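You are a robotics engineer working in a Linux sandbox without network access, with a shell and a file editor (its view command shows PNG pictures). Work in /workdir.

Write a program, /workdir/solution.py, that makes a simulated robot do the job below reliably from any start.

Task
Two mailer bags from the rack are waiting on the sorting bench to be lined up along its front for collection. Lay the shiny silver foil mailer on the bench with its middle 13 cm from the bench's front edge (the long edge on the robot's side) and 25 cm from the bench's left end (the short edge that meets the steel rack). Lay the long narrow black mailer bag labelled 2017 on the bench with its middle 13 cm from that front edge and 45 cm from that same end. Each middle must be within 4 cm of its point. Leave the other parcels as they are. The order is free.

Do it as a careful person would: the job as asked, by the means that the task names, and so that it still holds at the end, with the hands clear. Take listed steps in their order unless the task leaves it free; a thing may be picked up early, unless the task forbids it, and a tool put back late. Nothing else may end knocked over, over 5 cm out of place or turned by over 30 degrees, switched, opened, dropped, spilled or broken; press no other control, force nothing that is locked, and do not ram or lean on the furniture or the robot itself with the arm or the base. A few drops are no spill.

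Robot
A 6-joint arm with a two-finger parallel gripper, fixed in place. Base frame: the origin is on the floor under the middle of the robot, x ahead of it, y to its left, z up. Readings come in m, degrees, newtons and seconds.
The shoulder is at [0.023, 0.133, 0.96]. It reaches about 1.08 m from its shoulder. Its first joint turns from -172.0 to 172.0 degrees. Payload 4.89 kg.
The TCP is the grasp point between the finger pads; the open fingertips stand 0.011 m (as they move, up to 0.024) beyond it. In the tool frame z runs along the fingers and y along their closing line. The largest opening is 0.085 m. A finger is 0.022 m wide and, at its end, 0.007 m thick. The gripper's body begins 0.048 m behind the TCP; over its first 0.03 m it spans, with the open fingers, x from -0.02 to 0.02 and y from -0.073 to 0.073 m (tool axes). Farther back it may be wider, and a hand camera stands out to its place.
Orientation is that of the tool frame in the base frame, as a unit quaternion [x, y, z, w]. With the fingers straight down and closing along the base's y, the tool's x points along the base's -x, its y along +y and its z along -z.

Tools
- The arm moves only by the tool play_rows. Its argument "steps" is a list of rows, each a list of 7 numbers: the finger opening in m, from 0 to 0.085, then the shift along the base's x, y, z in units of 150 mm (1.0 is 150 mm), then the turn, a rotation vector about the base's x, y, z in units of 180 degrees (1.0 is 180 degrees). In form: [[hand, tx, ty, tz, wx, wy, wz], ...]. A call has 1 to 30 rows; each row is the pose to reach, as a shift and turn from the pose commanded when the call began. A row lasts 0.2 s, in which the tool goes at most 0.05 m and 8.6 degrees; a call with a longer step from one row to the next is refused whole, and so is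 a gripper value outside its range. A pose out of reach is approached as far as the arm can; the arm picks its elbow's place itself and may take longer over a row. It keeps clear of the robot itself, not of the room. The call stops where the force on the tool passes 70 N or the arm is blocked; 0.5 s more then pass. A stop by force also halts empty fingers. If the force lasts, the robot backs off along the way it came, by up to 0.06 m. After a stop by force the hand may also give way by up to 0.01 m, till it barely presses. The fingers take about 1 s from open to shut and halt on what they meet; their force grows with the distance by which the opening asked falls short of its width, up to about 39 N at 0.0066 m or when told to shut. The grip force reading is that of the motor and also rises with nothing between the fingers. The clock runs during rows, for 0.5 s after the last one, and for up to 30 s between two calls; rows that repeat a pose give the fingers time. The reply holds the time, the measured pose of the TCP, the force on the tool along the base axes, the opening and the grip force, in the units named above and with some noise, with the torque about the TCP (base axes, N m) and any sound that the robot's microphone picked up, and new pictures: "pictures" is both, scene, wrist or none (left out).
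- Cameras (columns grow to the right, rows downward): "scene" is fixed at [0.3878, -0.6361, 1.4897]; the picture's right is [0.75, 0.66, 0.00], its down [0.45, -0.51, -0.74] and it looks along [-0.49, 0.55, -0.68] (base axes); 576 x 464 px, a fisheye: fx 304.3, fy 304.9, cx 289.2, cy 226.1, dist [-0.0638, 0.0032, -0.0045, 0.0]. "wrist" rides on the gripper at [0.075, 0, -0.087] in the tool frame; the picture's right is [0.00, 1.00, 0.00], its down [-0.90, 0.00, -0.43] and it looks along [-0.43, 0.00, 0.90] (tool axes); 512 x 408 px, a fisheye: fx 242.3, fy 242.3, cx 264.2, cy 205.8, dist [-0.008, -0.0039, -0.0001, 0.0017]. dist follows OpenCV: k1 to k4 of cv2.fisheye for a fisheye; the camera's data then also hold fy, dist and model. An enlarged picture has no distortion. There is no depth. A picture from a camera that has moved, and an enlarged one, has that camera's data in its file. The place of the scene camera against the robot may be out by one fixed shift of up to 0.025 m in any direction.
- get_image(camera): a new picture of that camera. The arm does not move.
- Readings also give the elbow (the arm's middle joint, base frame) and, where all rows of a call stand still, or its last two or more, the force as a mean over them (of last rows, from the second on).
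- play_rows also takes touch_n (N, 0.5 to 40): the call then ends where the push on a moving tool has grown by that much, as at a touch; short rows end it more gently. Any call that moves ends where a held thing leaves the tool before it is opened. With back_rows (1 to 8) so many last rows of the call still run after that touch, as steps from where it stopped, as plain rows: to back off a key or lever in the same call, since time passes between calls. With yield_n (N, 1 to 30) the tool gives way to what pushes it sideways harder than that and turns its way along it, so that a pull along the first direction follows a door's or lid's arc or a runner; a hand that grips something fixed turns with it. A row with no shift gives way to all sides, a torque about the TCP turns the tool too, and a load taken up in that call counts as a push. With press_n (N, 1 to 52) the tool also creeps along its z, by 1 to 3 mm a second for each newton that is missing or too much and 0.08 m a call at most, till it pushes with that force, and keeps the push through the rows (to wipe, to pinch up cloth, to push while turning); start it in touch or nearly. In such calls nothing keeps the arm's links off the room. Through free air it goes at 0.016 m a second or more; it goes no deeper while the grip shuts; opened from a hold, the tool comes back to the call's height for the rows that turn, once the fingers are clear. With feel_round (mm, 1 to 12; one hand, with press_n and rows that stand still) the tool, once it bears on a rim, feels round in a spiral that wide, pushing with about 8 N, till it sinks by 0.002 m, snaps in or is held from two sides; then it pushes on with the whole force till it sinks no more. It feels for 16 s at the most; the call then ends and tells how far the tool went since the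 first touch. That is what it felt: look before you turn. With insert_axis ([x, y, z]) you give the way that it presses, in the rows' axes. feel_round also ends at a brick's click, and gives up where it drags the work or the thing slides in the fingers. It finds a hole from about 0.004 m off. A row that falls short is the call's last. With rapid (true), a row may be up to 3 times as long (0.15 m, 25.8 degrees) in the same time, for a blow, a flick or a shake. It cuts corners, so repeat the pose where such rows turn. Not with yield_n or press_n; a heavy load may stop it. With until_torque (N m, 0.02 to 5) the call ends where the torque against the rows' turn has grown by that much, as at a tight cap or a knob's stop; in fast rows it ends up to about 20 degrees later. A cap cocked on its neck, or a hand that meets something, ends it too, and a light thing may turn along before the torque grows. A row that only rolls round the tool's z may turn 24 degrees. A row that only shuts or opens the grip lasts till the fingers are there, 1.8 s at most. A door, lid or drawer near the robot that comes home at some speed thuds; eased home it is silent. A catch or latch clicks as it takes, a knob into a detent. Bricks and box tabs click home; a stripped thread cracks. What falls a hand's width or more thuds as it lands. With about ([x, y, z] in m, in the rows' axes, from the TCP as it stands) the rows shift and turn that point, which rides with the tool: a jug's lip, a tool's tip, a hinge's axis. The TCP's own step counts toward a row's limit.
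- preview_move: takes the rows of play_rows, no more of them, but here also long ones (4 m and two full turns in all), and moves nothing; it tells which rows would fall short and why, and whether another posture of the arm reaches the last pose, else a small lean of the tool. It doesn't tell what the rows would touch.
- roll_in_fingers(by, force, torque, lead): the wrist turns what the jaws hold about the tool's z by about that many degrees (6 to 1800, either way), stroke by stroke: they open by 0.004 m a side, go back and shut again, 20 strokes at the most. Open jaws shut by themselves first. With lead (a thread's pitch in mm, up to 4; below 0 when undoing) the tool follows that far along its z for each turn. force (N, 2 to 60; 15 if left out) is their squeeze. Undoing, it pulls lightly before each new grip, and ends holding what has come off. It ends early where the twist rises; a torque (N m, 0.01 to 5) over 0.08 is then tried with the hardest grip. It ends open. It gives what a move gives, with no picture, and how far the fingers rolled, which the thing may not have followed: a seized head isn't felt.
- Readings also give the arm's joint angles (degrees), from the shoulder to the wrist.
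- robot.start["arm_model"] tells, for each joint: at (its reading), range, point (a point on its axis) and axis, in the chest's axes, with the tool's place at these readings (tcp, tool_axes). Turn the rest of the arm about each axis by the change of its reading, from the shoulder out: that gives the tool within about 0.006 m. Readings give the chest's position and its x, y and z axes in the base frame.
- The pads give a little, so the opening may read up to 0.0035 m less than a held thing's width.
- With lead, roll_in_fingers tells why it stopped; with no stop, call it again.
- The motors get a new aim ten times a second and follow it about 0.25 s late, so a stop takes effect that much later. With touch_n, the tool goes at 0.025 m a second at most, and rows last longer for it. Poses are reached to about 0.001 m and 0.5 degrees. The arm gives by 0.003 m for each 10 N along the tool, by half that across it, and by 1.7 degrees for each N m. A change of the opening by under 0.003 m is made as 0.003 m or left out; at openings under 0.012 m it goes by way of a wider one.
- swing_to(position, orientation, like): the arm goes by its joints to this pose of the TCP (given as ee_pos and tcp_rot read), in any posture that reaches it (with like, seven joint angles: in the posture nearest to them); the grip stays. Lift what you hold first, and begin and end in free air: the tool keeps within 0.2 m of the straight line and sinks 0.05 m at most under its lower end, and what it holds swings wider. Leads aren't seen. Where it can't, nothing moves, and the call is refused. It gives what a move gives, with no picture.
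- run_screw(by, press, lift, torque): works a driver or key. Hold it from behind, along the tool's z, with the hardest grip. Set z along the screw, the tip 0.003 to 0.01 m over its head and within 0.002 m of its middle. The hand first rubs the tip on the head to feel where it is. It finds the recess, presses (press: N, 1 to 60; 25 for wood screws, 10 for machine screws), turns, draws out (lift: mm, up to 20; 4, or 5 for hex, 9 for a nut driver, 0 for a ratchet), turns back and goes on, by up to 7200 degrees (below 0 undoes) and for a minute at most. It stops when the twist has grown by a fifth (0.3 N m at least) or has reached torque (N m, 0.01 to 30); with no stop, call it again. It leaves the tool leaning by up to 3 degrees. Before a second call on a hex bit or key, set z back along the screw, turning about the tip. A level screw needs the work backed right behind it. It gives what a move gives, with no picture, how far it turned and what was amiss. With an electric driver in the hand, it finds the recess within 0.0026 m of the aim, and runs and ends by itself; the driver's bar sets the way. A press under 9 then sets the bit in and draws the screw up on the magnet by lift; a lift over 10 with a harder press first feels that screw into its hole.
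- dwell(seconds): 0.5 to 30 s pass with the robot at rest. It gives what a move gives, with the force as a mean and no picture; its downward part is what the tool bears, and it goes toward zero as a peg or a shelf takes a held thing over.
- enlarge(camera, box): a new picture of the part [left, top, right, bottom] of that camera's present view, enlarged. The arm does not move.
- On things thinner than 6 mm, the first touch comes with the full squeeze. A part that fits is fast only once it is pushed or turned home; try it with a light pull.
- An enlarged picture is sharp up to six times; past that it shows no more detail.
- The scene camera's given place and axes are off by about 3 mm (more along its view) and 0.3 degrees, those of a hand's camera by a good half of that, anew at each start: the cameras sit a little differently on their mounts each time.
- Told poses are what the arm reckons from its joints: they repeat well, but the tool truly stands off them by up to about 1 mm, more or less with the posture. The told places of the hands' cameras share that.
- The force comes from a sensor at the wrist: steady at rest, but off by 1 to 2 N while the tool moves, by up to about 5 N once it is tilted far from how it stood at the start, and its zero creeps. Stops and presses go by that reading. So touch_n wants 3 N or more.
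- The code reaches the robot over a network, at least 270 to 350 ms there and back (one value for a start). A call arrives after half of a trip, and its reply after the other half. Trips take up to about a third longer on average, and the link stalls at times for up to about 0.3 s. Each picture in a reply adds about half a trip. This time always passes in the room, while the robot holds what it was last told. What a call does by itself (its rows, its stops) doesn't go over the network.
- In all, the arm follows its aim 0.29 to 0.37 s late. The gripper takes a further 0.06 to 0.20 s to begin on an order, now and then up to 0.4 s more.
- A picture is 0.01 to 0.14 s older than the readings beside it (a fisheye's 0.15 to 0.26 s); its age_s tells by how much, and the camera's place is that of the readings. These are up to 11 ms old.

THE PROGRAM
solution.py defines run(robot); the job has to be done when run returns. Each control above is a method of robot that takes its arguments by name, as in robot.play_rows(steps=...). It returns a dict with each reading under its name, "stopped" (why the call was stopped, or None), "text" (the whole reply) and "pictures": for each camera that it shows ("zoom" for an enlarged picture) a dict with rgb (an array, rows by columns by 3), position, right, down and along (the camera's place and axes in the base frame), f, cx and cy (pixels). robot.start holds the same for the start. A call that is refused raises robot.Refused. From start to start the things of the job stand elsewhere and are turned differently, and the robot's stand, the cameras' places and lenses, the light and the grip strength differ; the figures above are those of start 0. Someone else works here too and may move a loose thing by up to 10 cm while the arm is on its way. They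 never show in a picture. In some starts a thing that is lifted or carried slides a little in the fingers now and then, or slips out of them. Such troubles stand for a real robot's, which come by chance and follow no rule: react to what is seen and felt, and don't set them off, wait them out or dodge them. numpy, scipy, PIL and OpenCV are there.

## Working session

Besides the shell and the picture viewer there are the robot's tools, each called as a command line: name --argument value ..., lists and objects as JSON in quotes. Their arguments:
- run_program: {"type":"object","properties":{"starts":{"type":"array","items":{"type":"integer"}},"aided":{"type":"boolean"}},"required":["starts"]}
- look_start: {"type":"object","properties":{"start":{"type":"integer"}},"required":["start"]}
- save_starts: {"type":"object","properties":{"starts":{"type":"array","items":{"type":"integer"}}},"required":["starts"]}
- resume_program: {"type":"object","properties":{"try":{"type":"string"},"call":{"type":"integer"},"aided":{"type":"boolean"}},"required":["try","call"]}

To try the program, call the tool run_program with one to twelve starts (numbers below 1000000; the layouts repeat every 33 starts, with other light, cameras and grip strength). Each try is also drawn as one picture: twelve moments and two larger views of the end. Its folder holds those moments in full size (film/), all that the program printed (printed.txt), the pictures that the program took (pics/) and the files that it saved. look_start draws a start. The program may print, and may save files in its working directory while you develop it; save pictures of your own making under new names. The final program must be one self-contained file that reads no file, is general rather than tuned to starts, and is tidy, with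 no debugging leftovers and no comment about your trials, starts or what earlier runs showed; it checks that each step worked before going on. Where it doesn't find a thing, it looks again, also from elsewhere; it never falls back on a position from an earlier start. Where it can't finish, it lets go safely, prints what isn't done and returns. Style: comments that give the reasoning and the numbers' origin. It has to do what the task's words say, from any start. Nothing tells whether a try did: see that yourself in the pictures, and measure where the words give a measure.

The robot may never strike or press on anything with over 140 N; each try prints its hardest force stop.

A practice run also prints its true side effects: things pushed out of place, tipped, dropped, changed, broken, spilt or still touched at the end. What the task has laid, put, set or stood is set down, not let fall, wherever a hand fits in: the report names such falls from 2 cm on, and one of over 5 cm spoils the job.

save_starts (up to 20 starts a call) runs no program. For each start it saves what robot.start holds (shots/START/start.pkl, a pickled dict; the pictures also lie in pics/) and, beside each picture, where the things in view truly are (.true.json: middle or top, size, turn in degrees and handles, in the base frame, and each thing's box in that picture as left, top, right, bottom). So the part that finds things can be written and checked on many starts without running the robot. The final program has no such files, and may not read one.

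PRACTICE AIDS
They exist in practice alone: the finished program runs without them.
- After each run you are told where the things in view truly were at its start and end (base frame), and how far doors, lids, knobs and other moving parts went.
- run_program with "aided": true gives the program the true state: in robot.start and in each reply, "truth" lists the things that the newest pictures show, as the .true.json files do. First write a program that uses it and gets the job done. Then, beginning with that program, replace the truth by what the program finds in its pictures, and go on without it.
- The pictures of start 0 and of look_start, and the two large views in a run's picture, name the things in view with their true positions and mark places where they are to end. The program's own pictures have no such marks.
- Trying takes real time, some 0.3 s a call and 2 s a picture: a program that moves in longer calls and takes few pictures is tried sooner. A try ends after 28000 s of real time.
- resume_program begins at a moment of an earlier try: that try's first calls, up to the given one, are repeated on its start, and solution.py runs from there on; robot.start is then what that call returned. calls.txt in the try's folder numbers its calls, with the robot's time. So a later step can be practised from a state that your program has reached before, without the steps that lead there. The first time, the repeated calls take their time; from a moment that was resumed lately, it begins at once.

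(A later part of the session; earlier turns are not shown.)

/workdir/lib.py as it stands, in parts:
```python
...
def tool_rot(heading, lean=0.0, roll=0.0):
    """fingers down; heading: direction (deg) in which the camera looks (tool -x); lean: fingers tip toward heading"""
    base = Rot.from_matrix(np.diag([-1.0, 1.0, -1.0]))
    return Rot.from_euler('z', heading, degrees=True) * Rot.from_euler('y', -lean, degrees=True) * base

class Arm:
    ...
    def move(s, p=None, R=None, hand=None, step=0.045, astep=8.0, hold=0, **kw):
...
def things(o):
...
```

```bash
cd /workdir; ls runs/004_start2 runs/004_start2/pics; head -c 1500 runs/004_start2/printed.txt; cat runs/004_start2/calls.txt | cut -c1-200
cat > mont.py <<'E'
import sys,cv2,numpy as np,glob
def mont(files,out,cols=3,size=(640,510)):
    ims=[]
    for f in files:
        im=cv2.resize(cv2.imread(f),size,interpolation=cv2.INTER_CUBIC); cv2.putText(im,'/'.join(f.split('/')[-3:])[-40:],(5,18),0,.55,(0,255,255),1); ims.append(im)
    while len(ims)%cols: ims.append(ims[0]*0)
    cv2.imwrite(out,np.vstack([np.hstack(ims[i:i+cols]) for i in range(0,len(ims),cols)]))
if __name__=='__main__':
    cols=int(sys.argv[2]); w=1920//cols if cols>2 else 800
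    mont(sys.argv[3:],sys.argv[1],cols,(w,int(w*.8)))
E
python3 mont.py pics/a.png 3 $(ls runs/004_start2/pics/*.png | grep -v 000_ )
```

```text
runs/004_start2:
calls.txt
film
film.png
pics
printed.txt
solution.py

runs/004_start2/pics:
000_scene.json
000_scene.png
000_wrist.json
000_wrist.png
001_scene.json
001_scene.png
001_wrist.json
001_wrist.png
002_wrist.json
002_wrist.png
003_wrist.json
003_wrist.png
004_wrist.json
004_wrist.png
007_wrist.json
007_wrist.png
009_zoom.json
009_zoom.png
010_wrist.json
010_wrist.png
011_zoom.json
011_zoom.png
[{'name': 'foil mailer', 'centre': [0.76, 0.307, 0.799], 'size': [0.2, 0.12, 0.037], 'yaw': 28.0, 'tilt': 0, 'foot_top_z': [0.78, 0.817]}, {'name': 'sorting bench front', 'top': [0.788, 0.293, 0.78], 'size': [1.64, 0.23], 'yaw': -45.0}, {'name': 'mailer bag', 'centre': [0.65, 0.433, 0.805], 'size': [0.235, 0.117, 0.05], 'yaw': 45.0, 'tilt': 0, 'foot_top_z': [0.78, 0.83]}]
t: 2.6
ee_pos: [0.5796, 0.3625, 1.1052]
tcp_rot: [-0.383, 0.924, 0.001, 0.001]
wrist_force: [-0.7, 0.1, -0.3]
mean force: [-0.18, 0.4, 0.01]
torque: [-0.04, -0.11, 0.0]
opening: 0.0853
grasp_force: 0.0
joint angles: [22.7, 17.4, 0.0, 75.3, 92.8, 89.9, -22.4]
elbow: [0.175, 0.0549, 1.3658]
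joints allow a turn about the tool's z of: [190.0, -150.0]
chest position: [-0.0, -0.0, 0.96]
chest axes: [[1.0, 0.0, 0.0], [0.0, 1.0, 0.0], [0.0, 0.0, 1.0]]
[{'name': 'foil mailer', 'centre': [0.76, 0.307, 0.799], 'size': [0.2, 0.12, 0.037], 'yaw': 28.0, 'tilt': 0, 'foot_top_z': [0.78, 0.817]}, {'name': 'sorting bench front', 'top': [0.788, 0.293, 0.78], 'size': [1.64, 0.23], 'yaw': -45.0}, {'name': 'mailer bag', 'centre': [0.65, 0.433, 0.805], 'size': [0.235, 0.117, 0.05], 'yaw': 45.0, 'tilt': 0, 'foot_top_z': [0.78, 0.83]}]
t: 5.0
ee_pos: [0.5793, 0.3627, 1.0552]
tcp_rot: [-0.377, 0.91, -0.066, -0.159]
wrist_force: [0.8, -0.1, -0.5]
mean force: [0.2, -0.36, -0.16]
torque: [-0.01, 0.11, 0.02]
opening: 0.0853
grasp_force: 0.0
joint angles: [25.3, 30.4, 0.0, 61.3, 73.0, 96.6, -18.7]
elbow: [0.251, 0.0981, 1.327]
joints allo1 2.6 s play_rows
2 5.0 s play_rows
3 7.3 s play_rows
4 9.7 s play_rows
5 12.2 s play_rows
6 15.0 s play_rows
7 15.5 s enlarge
8 17.8 s play_rows
9 18.3 s enlarge
```

View /workdir/pics/a.png

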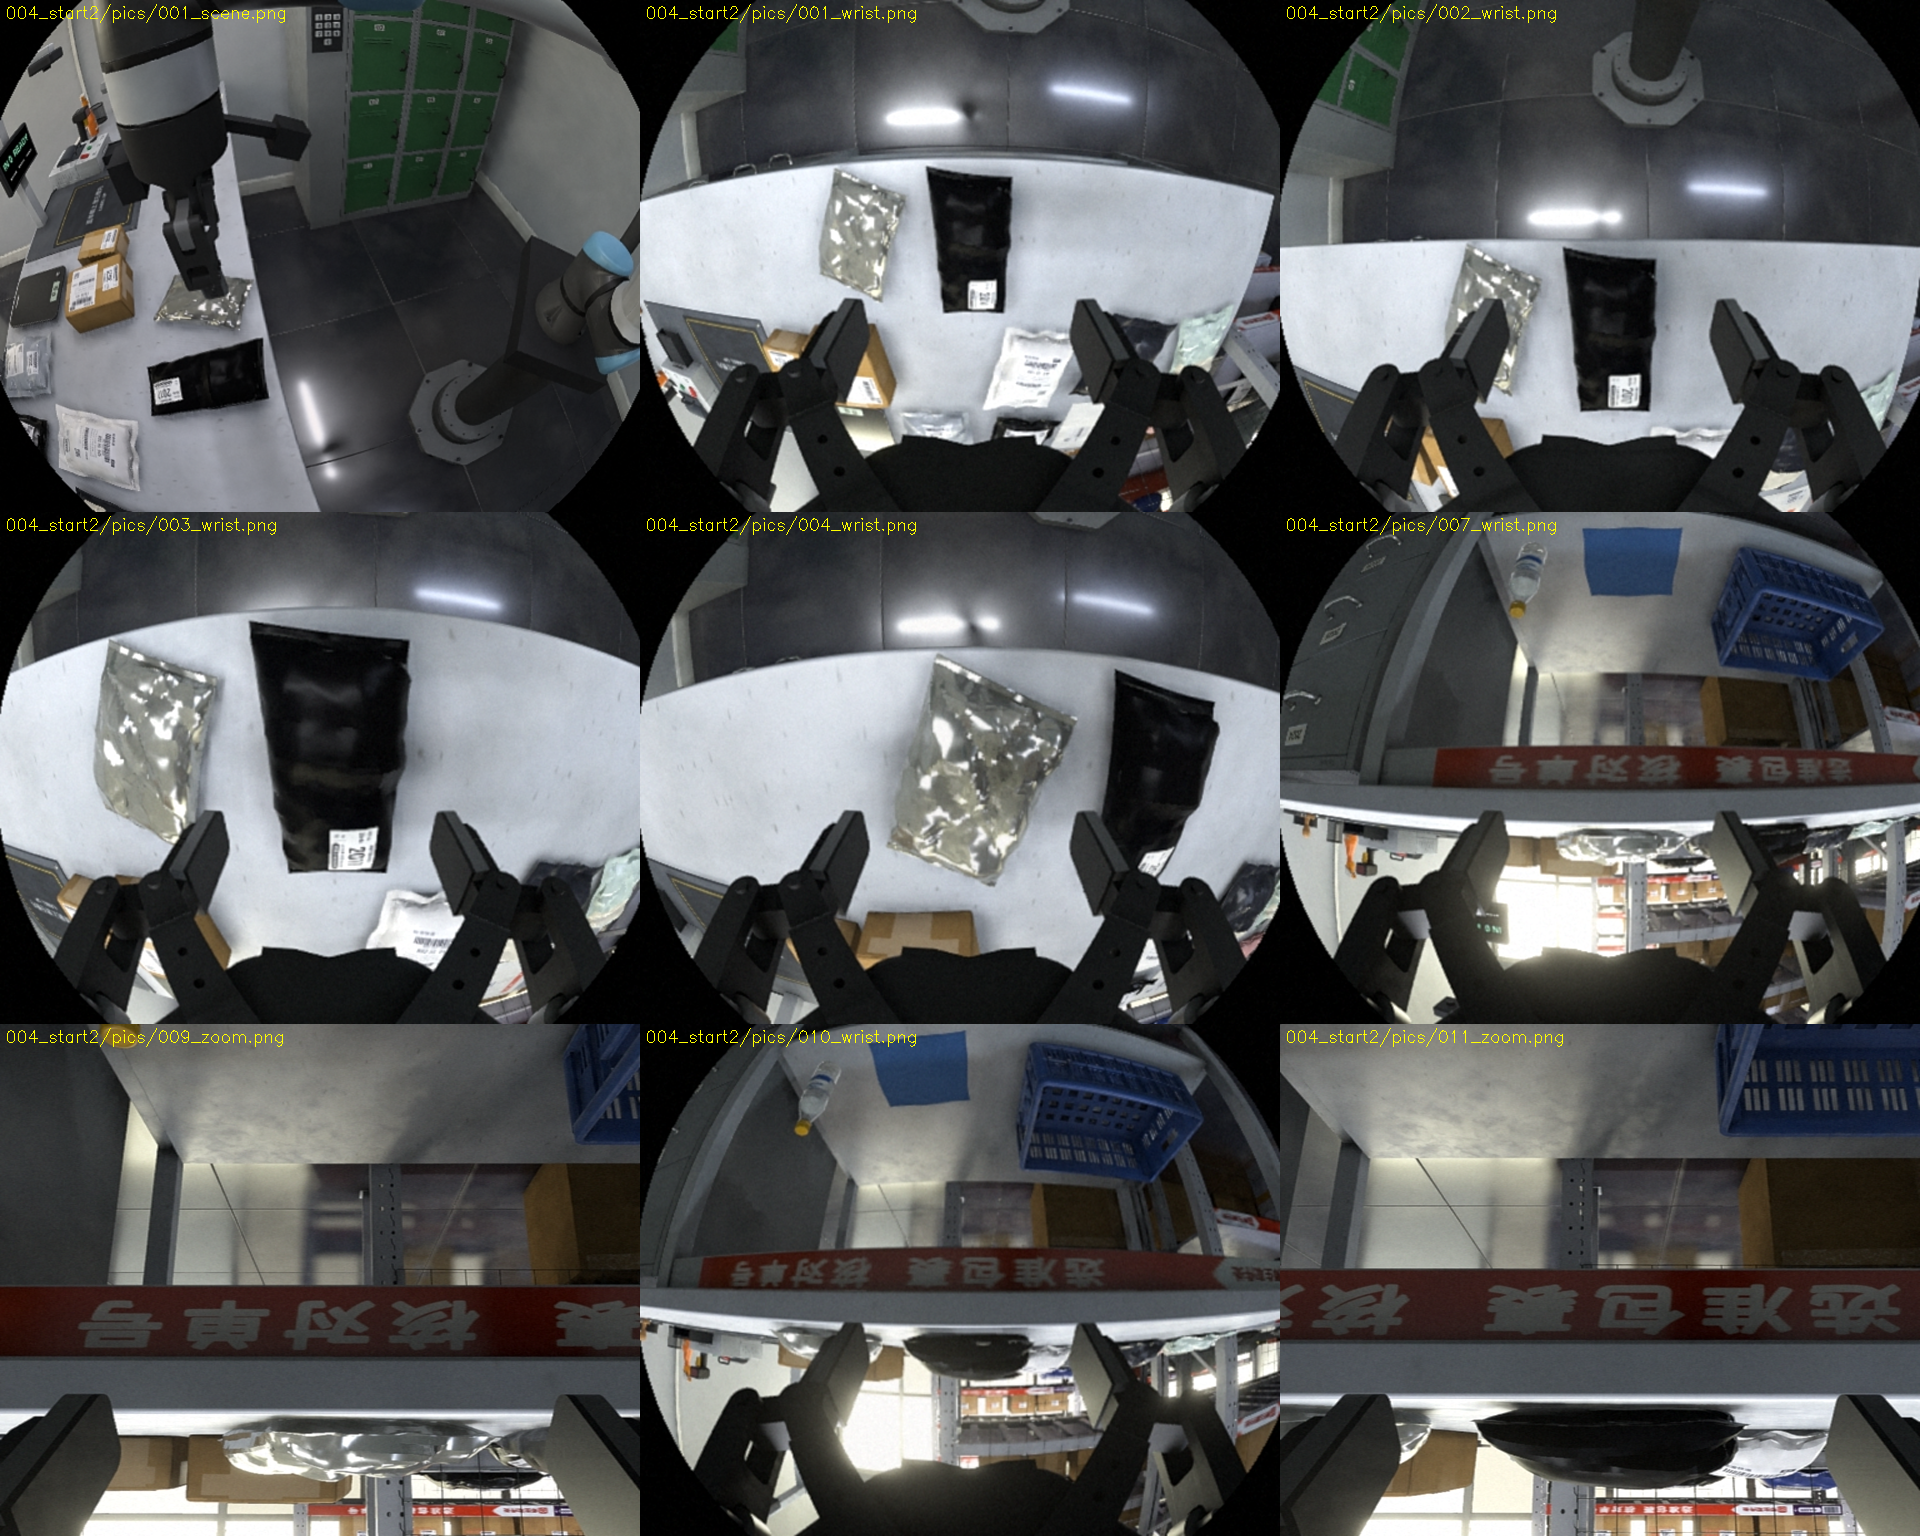

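```bash
cd /workdir; cat >> lib.py <<'E'
U = np.array([1,-1,0])/2**.5; V = np.array([1,1,0])/2**.5; Z=np.array([0,0,1.])
def brief(tag,o):
    T=things(o)
    print(tag,'t',o['t'],'p',np.round(o['ee_pos'],4),'F',o['wrist_force'],o.get('mean force'),'Tq',o['torque'],'op',o['opening'],'gf',o['grasp_force'],'stop',o['stopped'], [ (n[:4],t['centre'],t['size'],t['yaw'],t['tilt']) for n,t in T.items() if 'centre' in t])
E
cat > exp2.py <<'E'
def run(robot):
    a = Arm(robot); T = things(robot.start)
    for name in ('mailer bag','foil mailer'):
        m = np.array(T[name]['centre']); yaw=T[name]['yaw']
        o = a.move(m + 0.15*Z, tool_rot(yaw, 0), hand=0.085, hold=2)
        o = a.move(m + 0.05*Z, hold=2); brief('above',o)
        o = a.move(m - 0.02*Z, step=0.005, touch_n=4, pictures='both'); brief('touch',o); print(o['text'])
        for k in range(3):
            o = a.move(a.p - 0.002*Z, hold=3); brief('down',o)
            if o['wrist_force'][2]>25: break
        o = a.move(hand=0.0, hold=6, pictures='both'); brief('shut',o)
        o = a.move(a.p+0.04*Z, step=0.01, hold=3, pictures='both'); brief('lift',o)
        o = a.move(a.p-0.035*Z, step=0.01, hold=3); brief('down',o)
        o = a.move(hand=0.085, hold=6); 
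        o = a.move(a.p+0.12*Z, hold=3, pictures='wrist'); brief('up',o)
E
cat lib.py exp2.py > solution.py
```

```text
(no output)
```

run_program --starts '[2]' --aided true

```text
start 2: the program crashed; ended at 39 s after 14 calls; force stops 0; side effects: mailer is still touched; picture: runs/005_start2/film.png
truly, at the start (base frame, m): foil mailer middle [0.76, 0.307, 0.799], turned 28.0 degrees; sorting bench front top [0.788, 0.293, 0.78], turned -45.0 degrees; mailer bag middle [0.65, 0.433, 0.805], turned 45.0 degrees
truly, at the end (base frame, m): foil mailer middle [0.76, 0.307, 0.793]; sorting bench front top [0.788, 0.293, 0.78], turned -45.0 degrees; mailer bag middle [0.648, 0.432, 0.796]; parcel box middle [0.972, 0.442, 0.815], turned -39.0 degrees; parcel box middle [1.078, 0.35, 0.81], turned -49.0 degrees; mailer bag middle [0.757, 0.702, 0.807], turned -45.0 degrees
01, 0.03, 0.0] op 0.0075 gf 20.5 stop None [('foil', [0.76, 0.307, 0.799], [0.2, 0.12, 0.037], 28.0, 0), ('mail', [0.598, 0.833, 0.809], [0.224, 0.245, 0.059], -45.0, 0), ('parc', [1.078, 0.35, 0.81], [0.09, 0.12, 0.06], -49.0, 0)]
lift t 21.5 p [0.6503 0.4328 0.8485] F [-0.7, 0.8, -1.5] [-0.78, 0.64, -1.65] Tq [-0.11, -0.09, 0.0] op 0.0064 gf 17.3 stop None [('foil', [0.76, 0.307, 0.799], [0.2, 0.12, 0.037], 28.0, 0), ('mail', [0.598, 0.833, 0.809], [0.224, 0.245, 0.059], -45.0, 0), ('parc', [1.078, 0.35, 0.81], [0.09, 0.12, 0.06], -49.0, 0)]
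down t 24.3 p [0.6512 0.4328 0.8159] F [-0.5, 0.1, 5.6] [-0.52, -0.04, 5.03] Tq [-0.12, -0.1, 0.02] op 0.0064 gf 17.2 stop None [('foil', [0.76, 0.307, 0.799], [0.2, 0.12, 0.037], 28.0, 0), ('mail', [0.598, 0.833, 0.809], [0.224, 0.245, 0.059], -45.0, 0), ('parc', [1.078, 0.35, 0.81], [0.09, 0.12, 0.06], -49.0, 0)]
up t 30.7 p [0.6501 0.4332 0.9332] F [-0.6, 0.7, -1.1] [-0.75, 0.45, -0.56] Tq [-0.12, -0.08, 0.0] op 0.0853 gf 0.0 stop None [('foil', [0.76, 0.307, 0.799], [0.2, 0.12, 0.037], 28.0, 0), ('mail', [0.598, 0.833, 0.809], [0.224, 0.245, 0.059], -45.0, 0), ('parc', [0.972, 0.442, 0.815], [0.13, 0.16, 0.07], -39.0, 0)]
above t 35.0 p [0.7599 0.307  0.8491] F [-0.4, 0.3, 0.0] [-0.2, 0.45, -0.47] Tq [-0.07, -0.06, 0.0] op 0.0853 gf 0.0 stop None [('foil', [0.76, 0.307, 0.799], [0.2, 0.12, 0.037], 28.0, 0), ('mail', [0.757, 0.702, 0.807], [0.174, 0.23, 0.053], -45.0, 0), ('parc', [1.078, 0.35, 0.81], [0.09, 0.12, 0.06], -49.0, 0)]
Traceback (most recent call last):
  File "solution.py", line 55, in run
    o = a.move(m - 0.02*Z, step=0.005, touch_n=4, pictures='both'); brief('touch',o); print(o['text'])
                                                                    ~~~~~^^^^^^^^^^^
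  File "solution.py", line 48, in brief
    print(tag,'t',o['t'],'p',np.round(o['ee_pos'],4),'F',o['wrist_force'],o.get('mean force'),'Tq',o['torque'],'op',o['opening'],'gf',o['grasp_force'],'stop',o['stopped'], [ (n[:4],t['centre'],t['size'],t['yaw'],t['tilt']) for n,t in T.items() if 'centre' in t])
                                                                                                                                                                                                 ~^^^^^^^^
KeyError: 'size'
```

```bash
cd /workdir; cut -c1-200 runs/005_start2/printed.txt | head -60; python3 mont.py pics/a.png 3 $(ls runs/005_start2/pics/*.png | grep -v 000_ )
```

```text
above t 5.0 p [0.6496 0.4328 0.8557] F [0.0, 0.2, 0.2] [0.01, 0.34, -0.06] Tq [-0.05, 0.0, 0.02] op 0.0853 gf 0.0 stop None [('foil', [0.76, 0.307, 0.799], [0.2, 0.12, 0.037], 28.0, 0), ('mail', [0.59
touch t 8.1 p [0.6505 0.4332 0.8143] F [-0.7, 0.2, 0.5] None Tq [-0.06, -0.09, 0.01] op 0.0853 gf 0.1 stop stopped in row 11: the force on the tool changed by as much as was asked; the commanded pose 
t: 8.1
ee_pos: [0.6505, 0.4332, 0.8143]
tcp_rot: [-0.383, 0.924, 0.0, -0.001]
wrist_force: [-0.7, 0.2, 0.5]
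torque: [-0.06, -0.09, 0.01]
opening: 0.0853
grasp_force: 0.1
joint angles: [25.7, 43.3, 0.0, 79.7, 122.8, 89.9, -19.4]
elbow: [0.3192, 0.1331, 1.2691]
joints allow a turn about the tool's z of: [190.0, -150.0]
chest position: [-0.0, -0.0, 0.96]
chest axes: [[1.0, 0.0, 0.0], [0.0, 1.0, 0.0], [0.0, 0.0, 1.0]]
stopped in row 11: the force on the tool changed by as much as was asked; the commanded pose now lies on the row's line, as far along as the tool got
down t 10.2 p [0.6506 0.4334 0.8131] F [-0.4, 0.2, 1.4] [-0.45, 0.11, 1.11] Tq [-0.09, -0.05, 0.02] op 0.0853 gf 0.6 stop None [('foil', [0.76, 0.307, 0.799], [0.2, 0.12, 0.037], 28.0, 0), ('mail', [0
down t 12.0 p [0.6506 0.433  0.8112] F [-0.5, -0.6, 3.0] [-0.43, -0.52, 3.03] Tq [0.01, -0.07, 0.01] op 0.0853 gf 1.0 stop None [('foil', [0.76, 0.307, 0.799], [0.2, 0.12, 0.037], 28.0, 0), ('mail', [
down t 13.8 p [0.6502 0.4326 0.8097] F [-0.7, 0.2, 4.0] [-0.53, -0.06, 3.87] Tq [-0.01, -0.14, 0.0] op 0.0856 gf 0.7 stop None [('foil', [0.76, 0.307, 0.799], [0.2, 0.12, 0.037], 28.0, 0), ('mail', [0
shut t 18.6 p [0.6499 0.4333 0.8109] F [-2.6, -1.6, 7.9] [-1.42, 0.23, 6.44] Tq [0.01, 0.03, 0.0] op 0.0075 gf 20.5 stop None [('foil', [0.76, 0.307, 0.799], [0.2, 0.12, 0.037], 28.0, 0), ('mail', [0.
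lift t 21.5 p [0.6503 0.4328 0.8485] F [-0.7, 0.8, -1.5] [-0.78, 0.64, -1.65] Tq [-0.11, -0.09, 0.0] op 0.0064 gf 17.3 stop None [('foil', [0.76, 0.307, 0.799], [0.2, 0.12, 0.037], 28.0, 0), ('mail', 
down t 24.3 p [0.6512 0.4328 0.8159] F [-0.5, 0.1, 5.6] [-0.52, -0.04, 5.03] Tq [-0.12, -0.1, 0.02] op 0.0064 gf 17.2 stop None [('foil', [0.76, 0.307, 0.799], [0.2, 0.12, 0.037], 28.0, 0), ('mail', [
up t 30.7 p [0.6501 0.4332 0.9332] F [-0.6, 0.7, -1.1] [-0.75, 0.45, -0.56] Tq [-0.12, -0.08, 0.0] op 0.0853 gf 0.0 stop None [('foil', [0.76, 0.307, 0.799], [0.2, 0.12, 0.037], 28.0, 0), ('mail', [0.
above t 35.0 p [0.7599 0.307  0.8491] F [-0.4, 0.3, 0.0] [-0.2, 0.45, -0.47] Tq [-0.07, -0.06, 0.0] op 0.0853 gf 0.0 stop None [('foil', [0.76, 0.307, 0.799], [0.2, 0.12, 0.037], 28.0, 0), ('mail', [0
Traceback (most recent call last):
  File "solution.py", line 55, in run
    o = a.move(m - 0.02*Z, step=0.005, touch_n=4, pictures='both'); brief('touch',o); print(o['text'])
                                                                    ~~~~~^^^^^^^^^^^
  File "solution.py", line 48, in brief
    print(tag,'t',o['t'],'p',np.round(o['ee_pos'],4),'F',o['wrist_force'],o.get('mean force'),'Tq',o['torque'],'op',o['opening'],'gf',o['grasp_force'],'stop',o['stopped'], [ (n[:4],t['centre'],t['size
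                                                                                                                                                                                                 ~^^^^^^
KeyError: 'size'
```

View /workdir/pics/a.png

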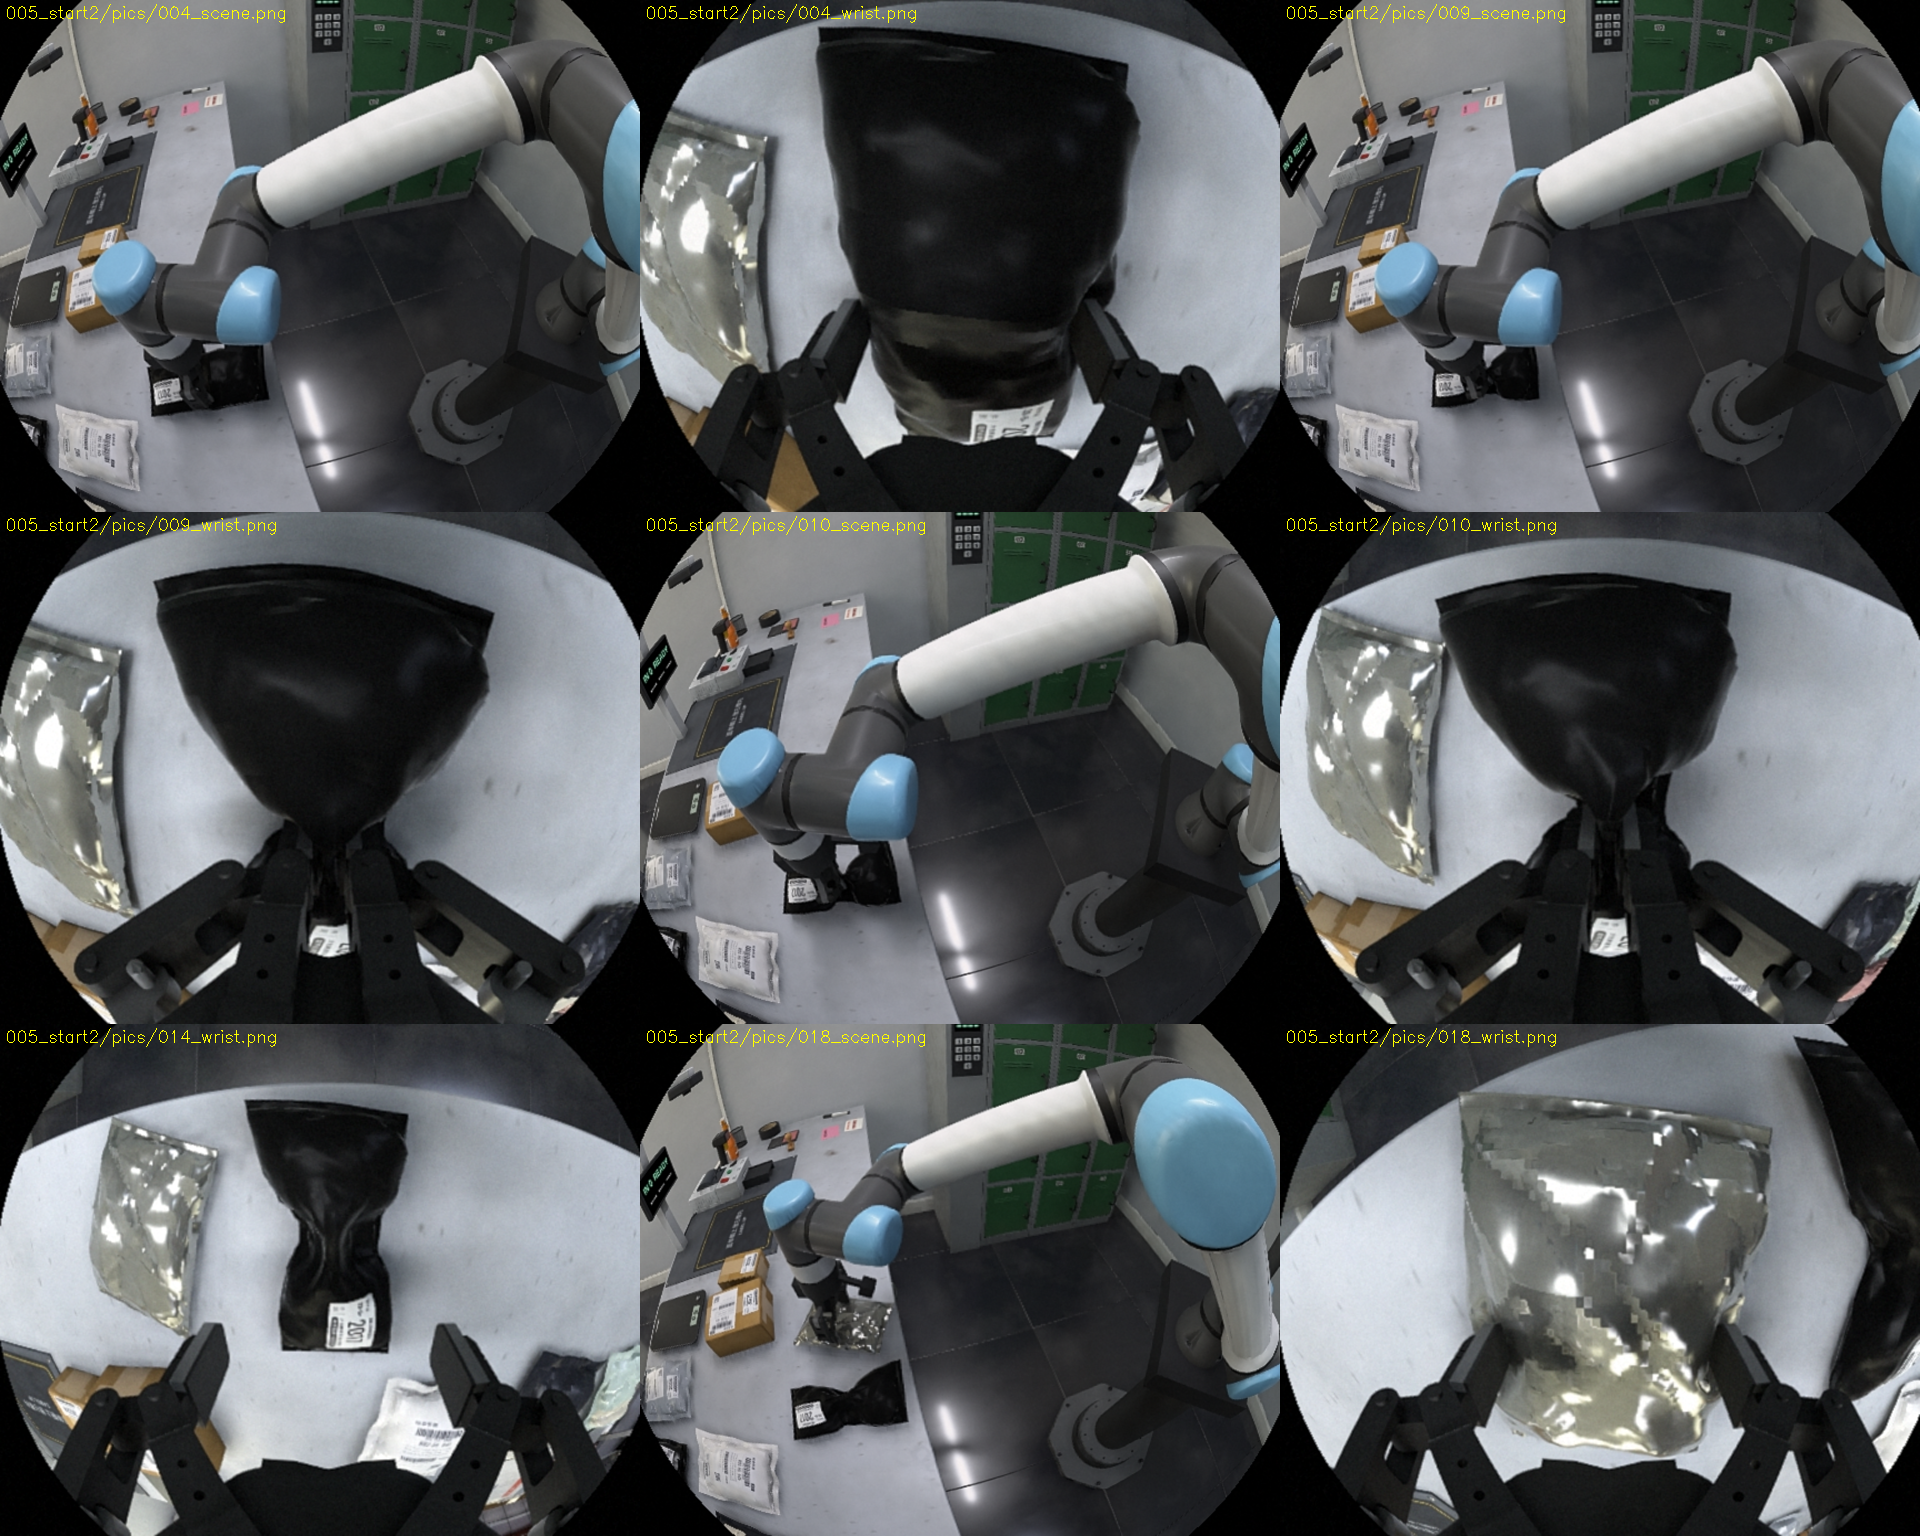

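```bash
cd /workdir; python3 - <<'E'
import pickle,numpy as np
from scipy.spatial.transform import Rotation as Rot
for s in range(0,33,4):
    d=pickle.load(open(f'shots/{s}/start.pkl','rb')); w=d['pictures']['wrist']; R=Rot.from_quat(d['tcp_rot']).inv()
    print(s,np.round(R.apply(w['position']-d['ee_pos']),4),np.round(R.apply(w['along']),3),w['f'],w['cx'],w['cy'],w['dist'], d['arm_model']['point'][0], d['joint angles'])
E
python3 - <<'E'
import re
s=open('/workdir/lib.py').read()
s=s[:s.index('def brief')]
s+='''
def near(o,p,word):
    c=[t for t in o['truth'] if word in t['name'] and 'centre' in t]
    return min(c,key=lambda t:np.linalg.norm(np.array(t['centre'][:2])-p[:2])) if c else None
def brief(tag,o,word='mailer'):
    t=near(o,np.array(o['ee_pos']),word) if 'truth' in o else None
    print(tag,'t',o['t'],'p',np.round(o['ee_pos'],4),'F',o.get('mean force',o['wrist_force']),'op',o['opening'],'gf',o['grasp_force'],'stop',(o['stopped'] or '')[:30],t)
def lean_rot(p, heading, zs=None):
    r=np.hypot(p[0]-0.06,p[1]); phi=np.arctan2(p[1],p[0]-0.06)-np.arcsin(0.133/r); rho=np.sqrt(r*r-0.133**2)
    for th in np.radians(np.arange(0,50,1.0)):
        wr=rho-0.1*np.cos(th)-0.242*np.sin(th); wz=p[2]-0.1*np.sin(th)+0.242*np.cos(th)-0.96
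        if np.hypot(wr,wz)<0.80: break
    n=np.array([np.sin(phi),-np.cos(phi),0])
    return Rot.from_rotvec(n*th)*tool_rot(heading), np.degrees(th)
'''
open('/workdir/lib.py','w').write(s)
E
cat > exp3.py <<'E'
def run(robot):
    a = Arm(robot)
    T = {}
    def note(o):
        for t in o['truth']:
            if t['name']=='mailer bag' and t.get('size')!=[0.235,0.117,0.05]: continue
            T.setdefault(t['name'],t)
    note(robot.start)
    o=a.move([0.5,0.45,1.1],tool_rot(45),hold=2,pictures='wrist'); note(o)
    b=np.array(T['sorting bench front']['top']); corner=b-0.85*U-0.13*V
    for u,v,h in [(0.2,0.1,0.3),(0.55,0.2,0.3),(0.8,0.1,0.3)]:
        p=corner+u*U+v*V+h*Z
        o=a.move(p,lean_rot(p,45)[0],hold=2,pictures='wrist'); note(o)
    for name,gu in (('foil mailer',0.25),('mailer bag',0.45)):
        m = np.array(T[name]['centre']); yaw=(T[name]['yaw']-45+90)%180-90+45
        R,th=lean_rot([m[0],m[1],0.9],yaw); print(name,'lean',th,'yaw',yaw)
        o = a.move([m[0],m[1],0.92], R, hand=0.085, hold=2,pictures='wrist'); brief('hover',o)
        m = np.array(near(o,m,name)['centre'])
        o = a.move([m[0],m[1],0.85], hold=2,pictures='wrist'); brief('above',o)
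        o = a.move([m[0],m[1],0.803], step=0.006, touch_n=10); brief('touch',o)
        o = a.move(hand=0.0, hold=1, pictures='wrist'); brief('shut',o)
        z0=a.p[2]
        for k in range(4):
            o = a.move(a.p+0.025*Z, step=0.01, hold=3, pictures='both' if k==3 else 'wrist'); brief('lift',o)
        g=corner+gu*U+0.13*V; g[2]=a.p[2]
        o=a.move((a.p+g)/2,tool_rot(45),step=0.03,hold=2,pictures='both'); brief('mid',o)
        o=a.move(g,tool_rot(45),step=0.03,hold=2,pictures='wrist'); brief('over',o)
        g[2]=z0+0.003
        o=a.move(g,step=0.008,touch_n=4,pictures='wrist'); brief('down',o)
        o = a.move(hand=0.085, hold=1); 
        o = a.move(a.p+0.12*Z, step=0.02,hold=3, pictures='wrist'); brief('up',o)
        t=near(o,g,name); print('ERR',name,(np.array(t['centre'])-g)@U,(np.array(t['centre'])-g)@V)
        a.move([a.p[0],a.p[1],0.97])
    p=corner+0.35*U+0.1*V+0.3*Z
    o=a.move(p,tool_rot(45),hold=2,pictures='both'); print(o['truth'])
E
cat lib.py exp3.py > solution.py
```

```text
0 [ 0.0745 -0.0009 -0.0869] [-0.429 -0.001  0.903] 242.3 264.2 205.8 [-0.008  -0.0039 -0.0001  0.0017] [0.06, 0.0, 0.0] [15.7, 6.6, 0.0, 98.1, 104.7, 90.0, 15.7]
4 [ 0.0745  0.0005 -0.0871] [-0.432 -0.001  0.902] 242.3 264.2 205.8 [-0.008  -0.0039 -0.0001  0.0017] [0.06, 0.0, 0.0] [75.9, 13.0, 0.0, 91.8, 104.7, 89.9, 76.0]
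8 [ 0.074  -0.0004 -0.087 ] [-0.43  -0.001  0.903] 242.3 264.2 205.8 [-0.008  -0.0039 -0.0001  0.0017] [0.06, 0.0, 0.0] [0.5, 12.6, 0.0, 95.9, 108.5, 90.0, 0.5]
12 [ 0.0766 -0.0002 -0.087 ] [-0.43   0.001  0.903] 242.3 264.2 205.8 [-0.008  -0.0039 -0.0001  0.0017] [0.06, 0.0, 0.0] [79.4, 9.8, 0.0, 86.1, 95.9, 90.0, 79.4]
16 [ 0.0761 -0.0007 -0.0869] [-0.433  0.001  0.901] 242.3 264.2 205.8 [-0.008  -0.0039 -0.0001  0.0017] [0.06, 0.0, 0.0] [52.0, -7.6, 0.0, 103.7, 95.9, 90.0, 52.0]
20 [ 0.0744  0.0011 -0.0872] [-0.431 -0.001  0.902] 242.3 264.2 205.8 [-0.008  -0.0039 -0.0001  0.0017] [0.06, 0.0, 0.0] [9.0, -6.8, 0.0, 106.6, 99.8, 90.0, 9.0]
24 [ 0.0748 -0.0011 -0.0873] [-0.43  -0.001  0.903] 242.3 264.2 205.8 [-0.008  -0.0039 -0.0001  0.0017] [0.06, 0.0, 0.0] [65.8, 15.9, 0.0, 86.5, 102.4, 90.0, 65.8]
28 [ 0.0758  0.0009 -0.0871] [-0.432 -0.001  0.902] 242.3 264.2 205.8 [-0.008  -0.0039 -0.0001  0.0017] [0.06, 0.0, 0.0] [-4.2, 3.2, 0.0, 101.3, 104.5, 90.0, -4.2]
32 [ 0.0746  0.0013 -0.0871] [-0.428 -0.001  0.904] 242.3 264.2 205.8 [-0.008  -0.0039 -0.0001  0.0017] [0.06, 0.0, 0.0] [51.1, 5.0, 0.0, 91.3, 96.4, 90.0, 51.2]
```

run_program --starts '[2,4,9]' --aided true

```text
start 2: the program ran to its end; ended at 92 s after 33 calls; force stops 0; side effects: none; picture: runs/006_start2/film.png
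truly, at the start (base frame, m): foil mailer middle [0.76, 0.307, 0.799], turned 28.0 degrees; sorting bench front top [0.788, 0.293, 0.78], turned -45.0 degrees; mailer bag middle [0.65, 0.433, 0.805], turned 45.0 degrees
truly, at the end (base frame, m): foil mailer middle [0.365, 0.717, 0.795]; sorting bench front top [0.788, 0.293, 0.78], turned -45.0 degrees; mailer bag middle [0.703, 0.396, 0.796]; mailer bag middle [0.598, 0.833, 0.809], turned -45.0 degrees; mailer bag middle [0.757, 0.702, 0.807], turned -45.0 degrees
ame': 'mailer bag', 'centre': [0.703, 0.396, 0.796], 'corners': [[0.818, 0.447, 0.79], [0.749, 0.518, 0.792], [0.59, 0.367, 0.789], [0.66, 0.271, 0.793]], 'top_z': 0.828}
lift t 69.9 p [0.6508 0.432  0.8805] F [-1.01, 0.45, -0.32] op 0.0 gf 17.1 stop  {'name': 'mailer bag', 'centre': [0.703, 0.396, 0.796], 'corners': [[0.818, 0.447, 0.79], [0.749, 0.518, 0.792], [0.59, 0.367, 0.789], [0.66, 0.271, 0.793]], 'top_z': 0.828}
lift t 72.2 p [0.6501 0.432  0.9054] F [-1.14, 0.68, -0.25] op 0.0 gf 16.1 stop  {'name': 'mailer bag', 'centre': [0.703, 0.396, 0.796], 'corners': [[0.818, 0.447, 0.79], [0.749, 0.518, 0.792], [0.59, 0.367, 0.789], [0.66, 0.271, 0.793]], 'top_z': 0.828}
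mid t 74.8 p [0.578  0.504  0.9052] F [-0.47, -0.08, -0.15] op 0.0 gf 16.3 stop  {'name': 'mailer bag', 'centre': [0.703, 0.396, 0.796], 'corners': [[0.818, 0.447, 0.79], [0.749, 0.518, 0.792], [0.59, 0.367, 0.789], [0.66, 0.271, 0.793]], 'top_z': 0.828}
over t 77.3 p [0.5044 0.5762 0.906 ] F [-0.24, 0.45, -0.21] op 0.0 gf 16.8 stop  {'name': 'foil mailer', 'centre': [0.365, 0.717, 0.795], 'corners': [[0.454, 0.744, 0.794], [0.387, 0.828, 0.795], [0.268, 0.706, 0.794], [0.339, 0.607, 0.794]], 'top_z': 0.823}
down t 82.3 p [0.5044 0.5765 0.8084] F [-1.3, 0.3, 1.4] op 0.0 gf 16.9 stop  {'name': 'foil mailer', 'centre': [0.365, 0.717, 0.795], 'corners': [[0.454, 0.744, 0.794], [0.387, 0.828, 0.795], [0.268, 0.706, 0.794], [0.339, 0.607, 0.794]], 'top_z': 0.823}
up t 87.9 p [0.5044 0.5766 0.9283] F [-1.06, -0.1, -0.44] op 0.0847 gf 0.1 stop  {'name': 'foil mailer', 'centre': [0.365, 0.717, 0.795], 'corners': [[0.454, 0.744, 0.794], [0.387, 0.828, 0.795], [0.268, 0.706, 0.794], [0.339, 0.607, 0.794]], 'top_z': 0.823}
ERR mailer bag 0.2670639251369289 0.012727922061357852
[{'name': 'foil mailer', 'centre': [0.365, 0.717, 0.795], 'corners': [[0.454, 0.744, 0.794], [0.387, 0.828, 0.795], [0.268, 0.706, 0.794], [0.339, 0.607, 0.794]], 'top_z': 0.823}, {'name': 'sorting bench front', 'top': [0.788, 0.293, 0.78], 'size': [1.64, 0.23], 'yaw': -45.0}, {'name': 'mailer bag', 'centre': [0.703, 0.396, 0.796], 'corners': [[0.818, 0.447, 0.79], [0.749, 0.518, 0.792], [0.59, 0.367, 0.789], [0.66, 0.271, 0.793]], 'top_z': 0.828}, {'name': 'mailer bag', 'centre': [0.598, 0.833, 0.809], 'size': [0.224, 0.245, 0.059], 'yaw': -45.0, 'tilt': 0, 'foot_top_z': [0.78, 0.839]}, {'name': 'mailer bag', 'centre': [0.757, 0.702, 0.807], 'size': [0.174, 0.23, 0.053], 'yaw': -45.0, 'tilt': 0, 'foot_top_z':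 [0.78, 0.833]}]

start 4: the program ran to its end; ended at 98 s after 33 calls; force stops 0; side effects: none; picture: runs/006_start4/film.png
truly, at the start (base frame, m): foil mailer middle [0.934, 0.378, 0.799], turned 143.0 degrees; sorting bench front top [0.894, 0.329, 0.78], turned -45.0 degrees; mailer bag middle [0.756, 0.469, 0.805], turned 45.0 degrees
truly, at the end (base frame, m): foil mailer middle [0.464, 0.758, 0.796]; sorting bench front top [0.894, 0.329, 0.78], turned -45.0 degrees; mailer bag middle [0.612, 0.605, 0.796]; mailer bag middle [0.704, 0.868, 0.809], turned -45.0 degrees; mailer bag middle [0.863, 0.737, 0.807], turned -45.0 degrees
47, 0.827], 'corners': [[0.863, 0.522, 0.828], [0.784, 0.585, 0.837], [0.654, 0.448, 0.814], [0.724, 0.351, 0.817]], 'top_z': 0.858}
lift t 75.3 p [0.7562 0.4685 0.8776] F [0.05, -0.22, -1.11] op 0.0088 gf 18.0 stop  {'name': 'mailer bag', 'centre': [0.756, 0.47, 0.852], 'corners': [[0.862, 0.522, 0.855], [0.784, 0.585, 0.867], [0.653, 0.452, 0.843], [0.72, 0.353, 0.834]], 'top_z': 0.883}
lift t 77.7 p [0.7563 0.4683 0.9028] F [0.1, 0.0, -1.31] op 0.0088 gf 18.2 stop  {'name': 'mailer bag', 'centre': [0.759, 0.464, 0.877], 'corners': [[0.864, 0.502, 0.86], [0.797, 0.578, 0.864], [0.653, 0.435, 0.881], [0.733, 0.346, 0.884]], 'top_z': 0.912}
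mid t 80.2 p [0.6837 0.5403 0.9026] F [-0.29, 0.48, -1.11] op 0.0085 gf 16.9 stop  {'name': 'mailer bag', 'centre': [0.685, 0.532, 0.876], 'corners': [[0.782, 0.576, 0.837], [0.708, 0.645, 0.838], [0.585, 0.496, 0.907], [0.676, 0.417, 0.908]], 'top_z': 0.929}
over t 82.8 p [0.6115 0.6119 0.9021] F [0.09, -0.07, -1.08] op 0.0056 gf 10.5 stop  {'name': 'mailer bag', 'centre': [0.611, 0.609, 0.877], 'corners': [[0.714, 0.66, 0.852], [0.636, 0.725, 0.858], [0.509, 0.578, 0.9], [0.591, 0.489, 0.896]], 'top_z': 0.922}
down t 87.6 p [0.6122 0.6117 0.822 ] F [0.1, -0.2, 1.2] op 0.0052 gf 10.4 stop stopped in row 13: the force o {'name': 'mailer bag', 'centre': [0.611, 0.605, 0.798], 'corners': [[0.716, 0.656, 0.8], [0.64, 0.724, 0.796], [0.506, 0.568, 0.798], [0.593, 0.484, 0.803]], 'top_z': 0.828}
up t 93.4 p [0.6111 0.6116 0.941 ] F [-0.12, -0.34, -0.03] op 0.0852 gf 0.1 stop  {'name': 'mailer bag', 'centre': [0.612, 0.605, 0.796], 'corners': [[0.72, 0.662, 0.79], [0.642, 0.727, 0.79], [0.504, 0.567, 0.792], [0.588, 0.479, 0.792]], 'top_z': 0.831}
ERR mailer bag 0.005434416097906362 -0.00424264068711921
[{'name': 'foil mailer', 'centre': [0.464, 0.758, 0.796], 'corners': [[0.562, 0.781, 0.789], [0.478, 0.869, 0.796], [0.379, 0.727, 0.802], [0.448, 0.646, 0.793]], 'top_z': 0.821}, {'name': 'sorting bench front', 'top': [0.894, 0.329, 0.78], 'size': [1.64, 0.23], 'yaw': -45.0}, {'name': 'mailer bag', 'centre': [0.612, 0.605, 0.796], 'corners': [[0.72, 0.662, 0.79], [0.642, 0.727, 0.79], [0.504, 0.567, 0.792], [0.588, 0.479, 0.792]], 'top_z': 0.831}, {'name': 'mailer bag', 'centre': [0.704, 0.868, 0.809], 'size': [0.224, 0.245, 0.059], 'yaw': -45.0, 'tilt': 0, 'foot_top_z': [0.78, 0.839]}, {'name': 'mailer bag', 'centre': [0.863, 0.737, 0.807], 'size': [0.174, 0.23, 0.053], 'yaw':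 -45.0, 'tilt': 0, 'foot_top_z': [0.78, 0.833]}]

start 9: the program ran to its end; ended at 89 s after 33 calls; force stops 0; side effects: mailer was dropped, not set down; mailer bag was let fall 4 cm into its place; picture: runs/006_start9/film.png
truly, at the start (base frame, m): foil mailer middle [0.828, 0.263, 0.799], turned 45.0 degrees; sorting bench front top [0.824, 0.258, 0.78], turned -45.0 degrees; mailer bag middle [0.673, 0.412, 0.805], turned 143.0 degrees
truly, at the end (base frame, m): foil mailer middle [0.399, 0.685, 0.795]; sorting bench front top [0.824, 0.258, 0.78], turned -45.0 degrees; mailer bag middle [0.513, 0.519, 0.796]; mailer bag middle [0.633, 0.797, 0.809], turned -45.0 degrees; mailer bag middle [0.793, 0.667, 0.807], turned -45.0 degrees
 [0.68, 0.415, 0.83], 'corners': [[0.798, 0.409, 0.85], [0.632, 0.513, 0.802], [0.562, 0.439, 0.806], [0.722, 0.315, 0.845]], 'top_z': 0.873}
lift t 69.2 p [0.6723 0.4121 0.877 ] F [0.05, 0.15, -1.43] op 0.0029 gf 16.2 stop  {'name': 'mailer bag', 'centre': [0.679, 0.411, 0.849], 'corners': [[0.803, 0.403, 0.867], [0.613, 0.509, 0.852], [0.558, 0.424, 0.835], [0.724, 0.314, 0.842]], 'top_z': 0.883}
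lift t 71.5 p [0.6723 0.412  0.9018] F [-0.36, 0.23, -1.4] op 0.002 gf 15.2 stop  {'name': 'mailer bag', 'centre': [0.677, 0.416, 0.86], 'corners': [[0.802, 0.401, 0.854], [0.619, 0.515, 0.887], [0.555, 0.439, 0.864], [0.717, 0.318, 0.832]], 'top_z': 0.893}
mid t 75.4 p [0.6065 0.4765 0.902 ] F [-0.15, 0.06, -1.24] op 0.0009 gf 13.5 stop  {'name': 'mailer bag', 'centre': [0.591, 0.471, 0.851], 'corners': [[0.679, 0.477, 0.785], [0.614, 0.579, 0.79], [0.5, 0.449, 0.923], [0.561, 0.367, 0.913]], 'top_z': 0.925}
over t 77.8 p [0.5403 0.5407 0.9022] F [-0.58, 0.52, -1.19] op 0.0009 gf 13.5 stop  {'name': 'mailer bag', 'centre': [0.527, 0.535, 0.847], 'corners': [[0.55, 0.643, 0.787], [0.43, 0.51, 0.91], [0.494, 0.43, 0.908], [0.619, 0.543, 0.787]], 'top_z': 0.914}
down t 79.3 p [0.5407 0.5406 0.8871] F [0.2, 0.1, 0.4] op 0.0 gf 23.5 stop stopped in row 3: the held thi {'name': 'mailer bag', 'centre': [0.513, 0.519, 0.797], 'corners': [[0.62, 0.547, 0.793], [0.544, 0.641, 0.793], [0.403, 0.474, 0.792], [0.473, 0.4, 0.792]], 'top_z': 0.834}
up t 84.8 p [0.5408 0.541  1.0073] F [-0.21, 0.11, 0.19] op 0.0847 gf 0.0 stop  {'name': 'mailer bag', 'centre': [0.513, 0.519, 0.796], 'corners': [[0.621, 0.549, 0.791], [0.545, 0.643, 0.79], [0.402, 0.474, 0.79], [0.471, 0.399, 0.79]], 'top_z': 0.833}
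ERR mailer bag -0.004465078838705154 -0.03535533905932733
[{'name': 'foil mailer', 'centre': [0.399, 0.685, 0.795], 'corners': [[0.43, 0.795, 0.794], [0.299, 0.679, 0.796], [0.367, 0.578, 0.792], [0.488, 0.705, 0.795]], 'top_z': 0.823}, {'name': 'sorting bench front', 'top': [0.824, 0.258, 0.78], 'size': [1.64, 0.23], 'yaw': -45.0}, {'name': 'mailer bag', 'centre': [0.513, 0.519, 0.796], 'corners': [[0.621, 0.549, 0.791], [0.545, 0.643, 0.79], [0.402, 0.474, 0.79], [0.471, 0.399, 0.79]], 'top_z': 0.833}, {'name': 'mailer bag', 'centre': [0.633, 0.797, 0.809], 'size': [0.224, 0.245, 0.059], 'yaw': -45.0, 'tilt': 0, 'foot_top_z': [0.78, 0.839]}, {'name': 'mailer bag', 'centre': [0.793, 0.667, 0.807], 'size': [0.174, 0.23, 0.053], 'yaw': -45.0, 'tilt': 0, 'foot_top_z': [0.78, 0.833]}]
```

```bash
cd /workdir; ls runs
```

```text
002_start1
004_start2
005_start2
006_start2
006_start4
006_start9
```

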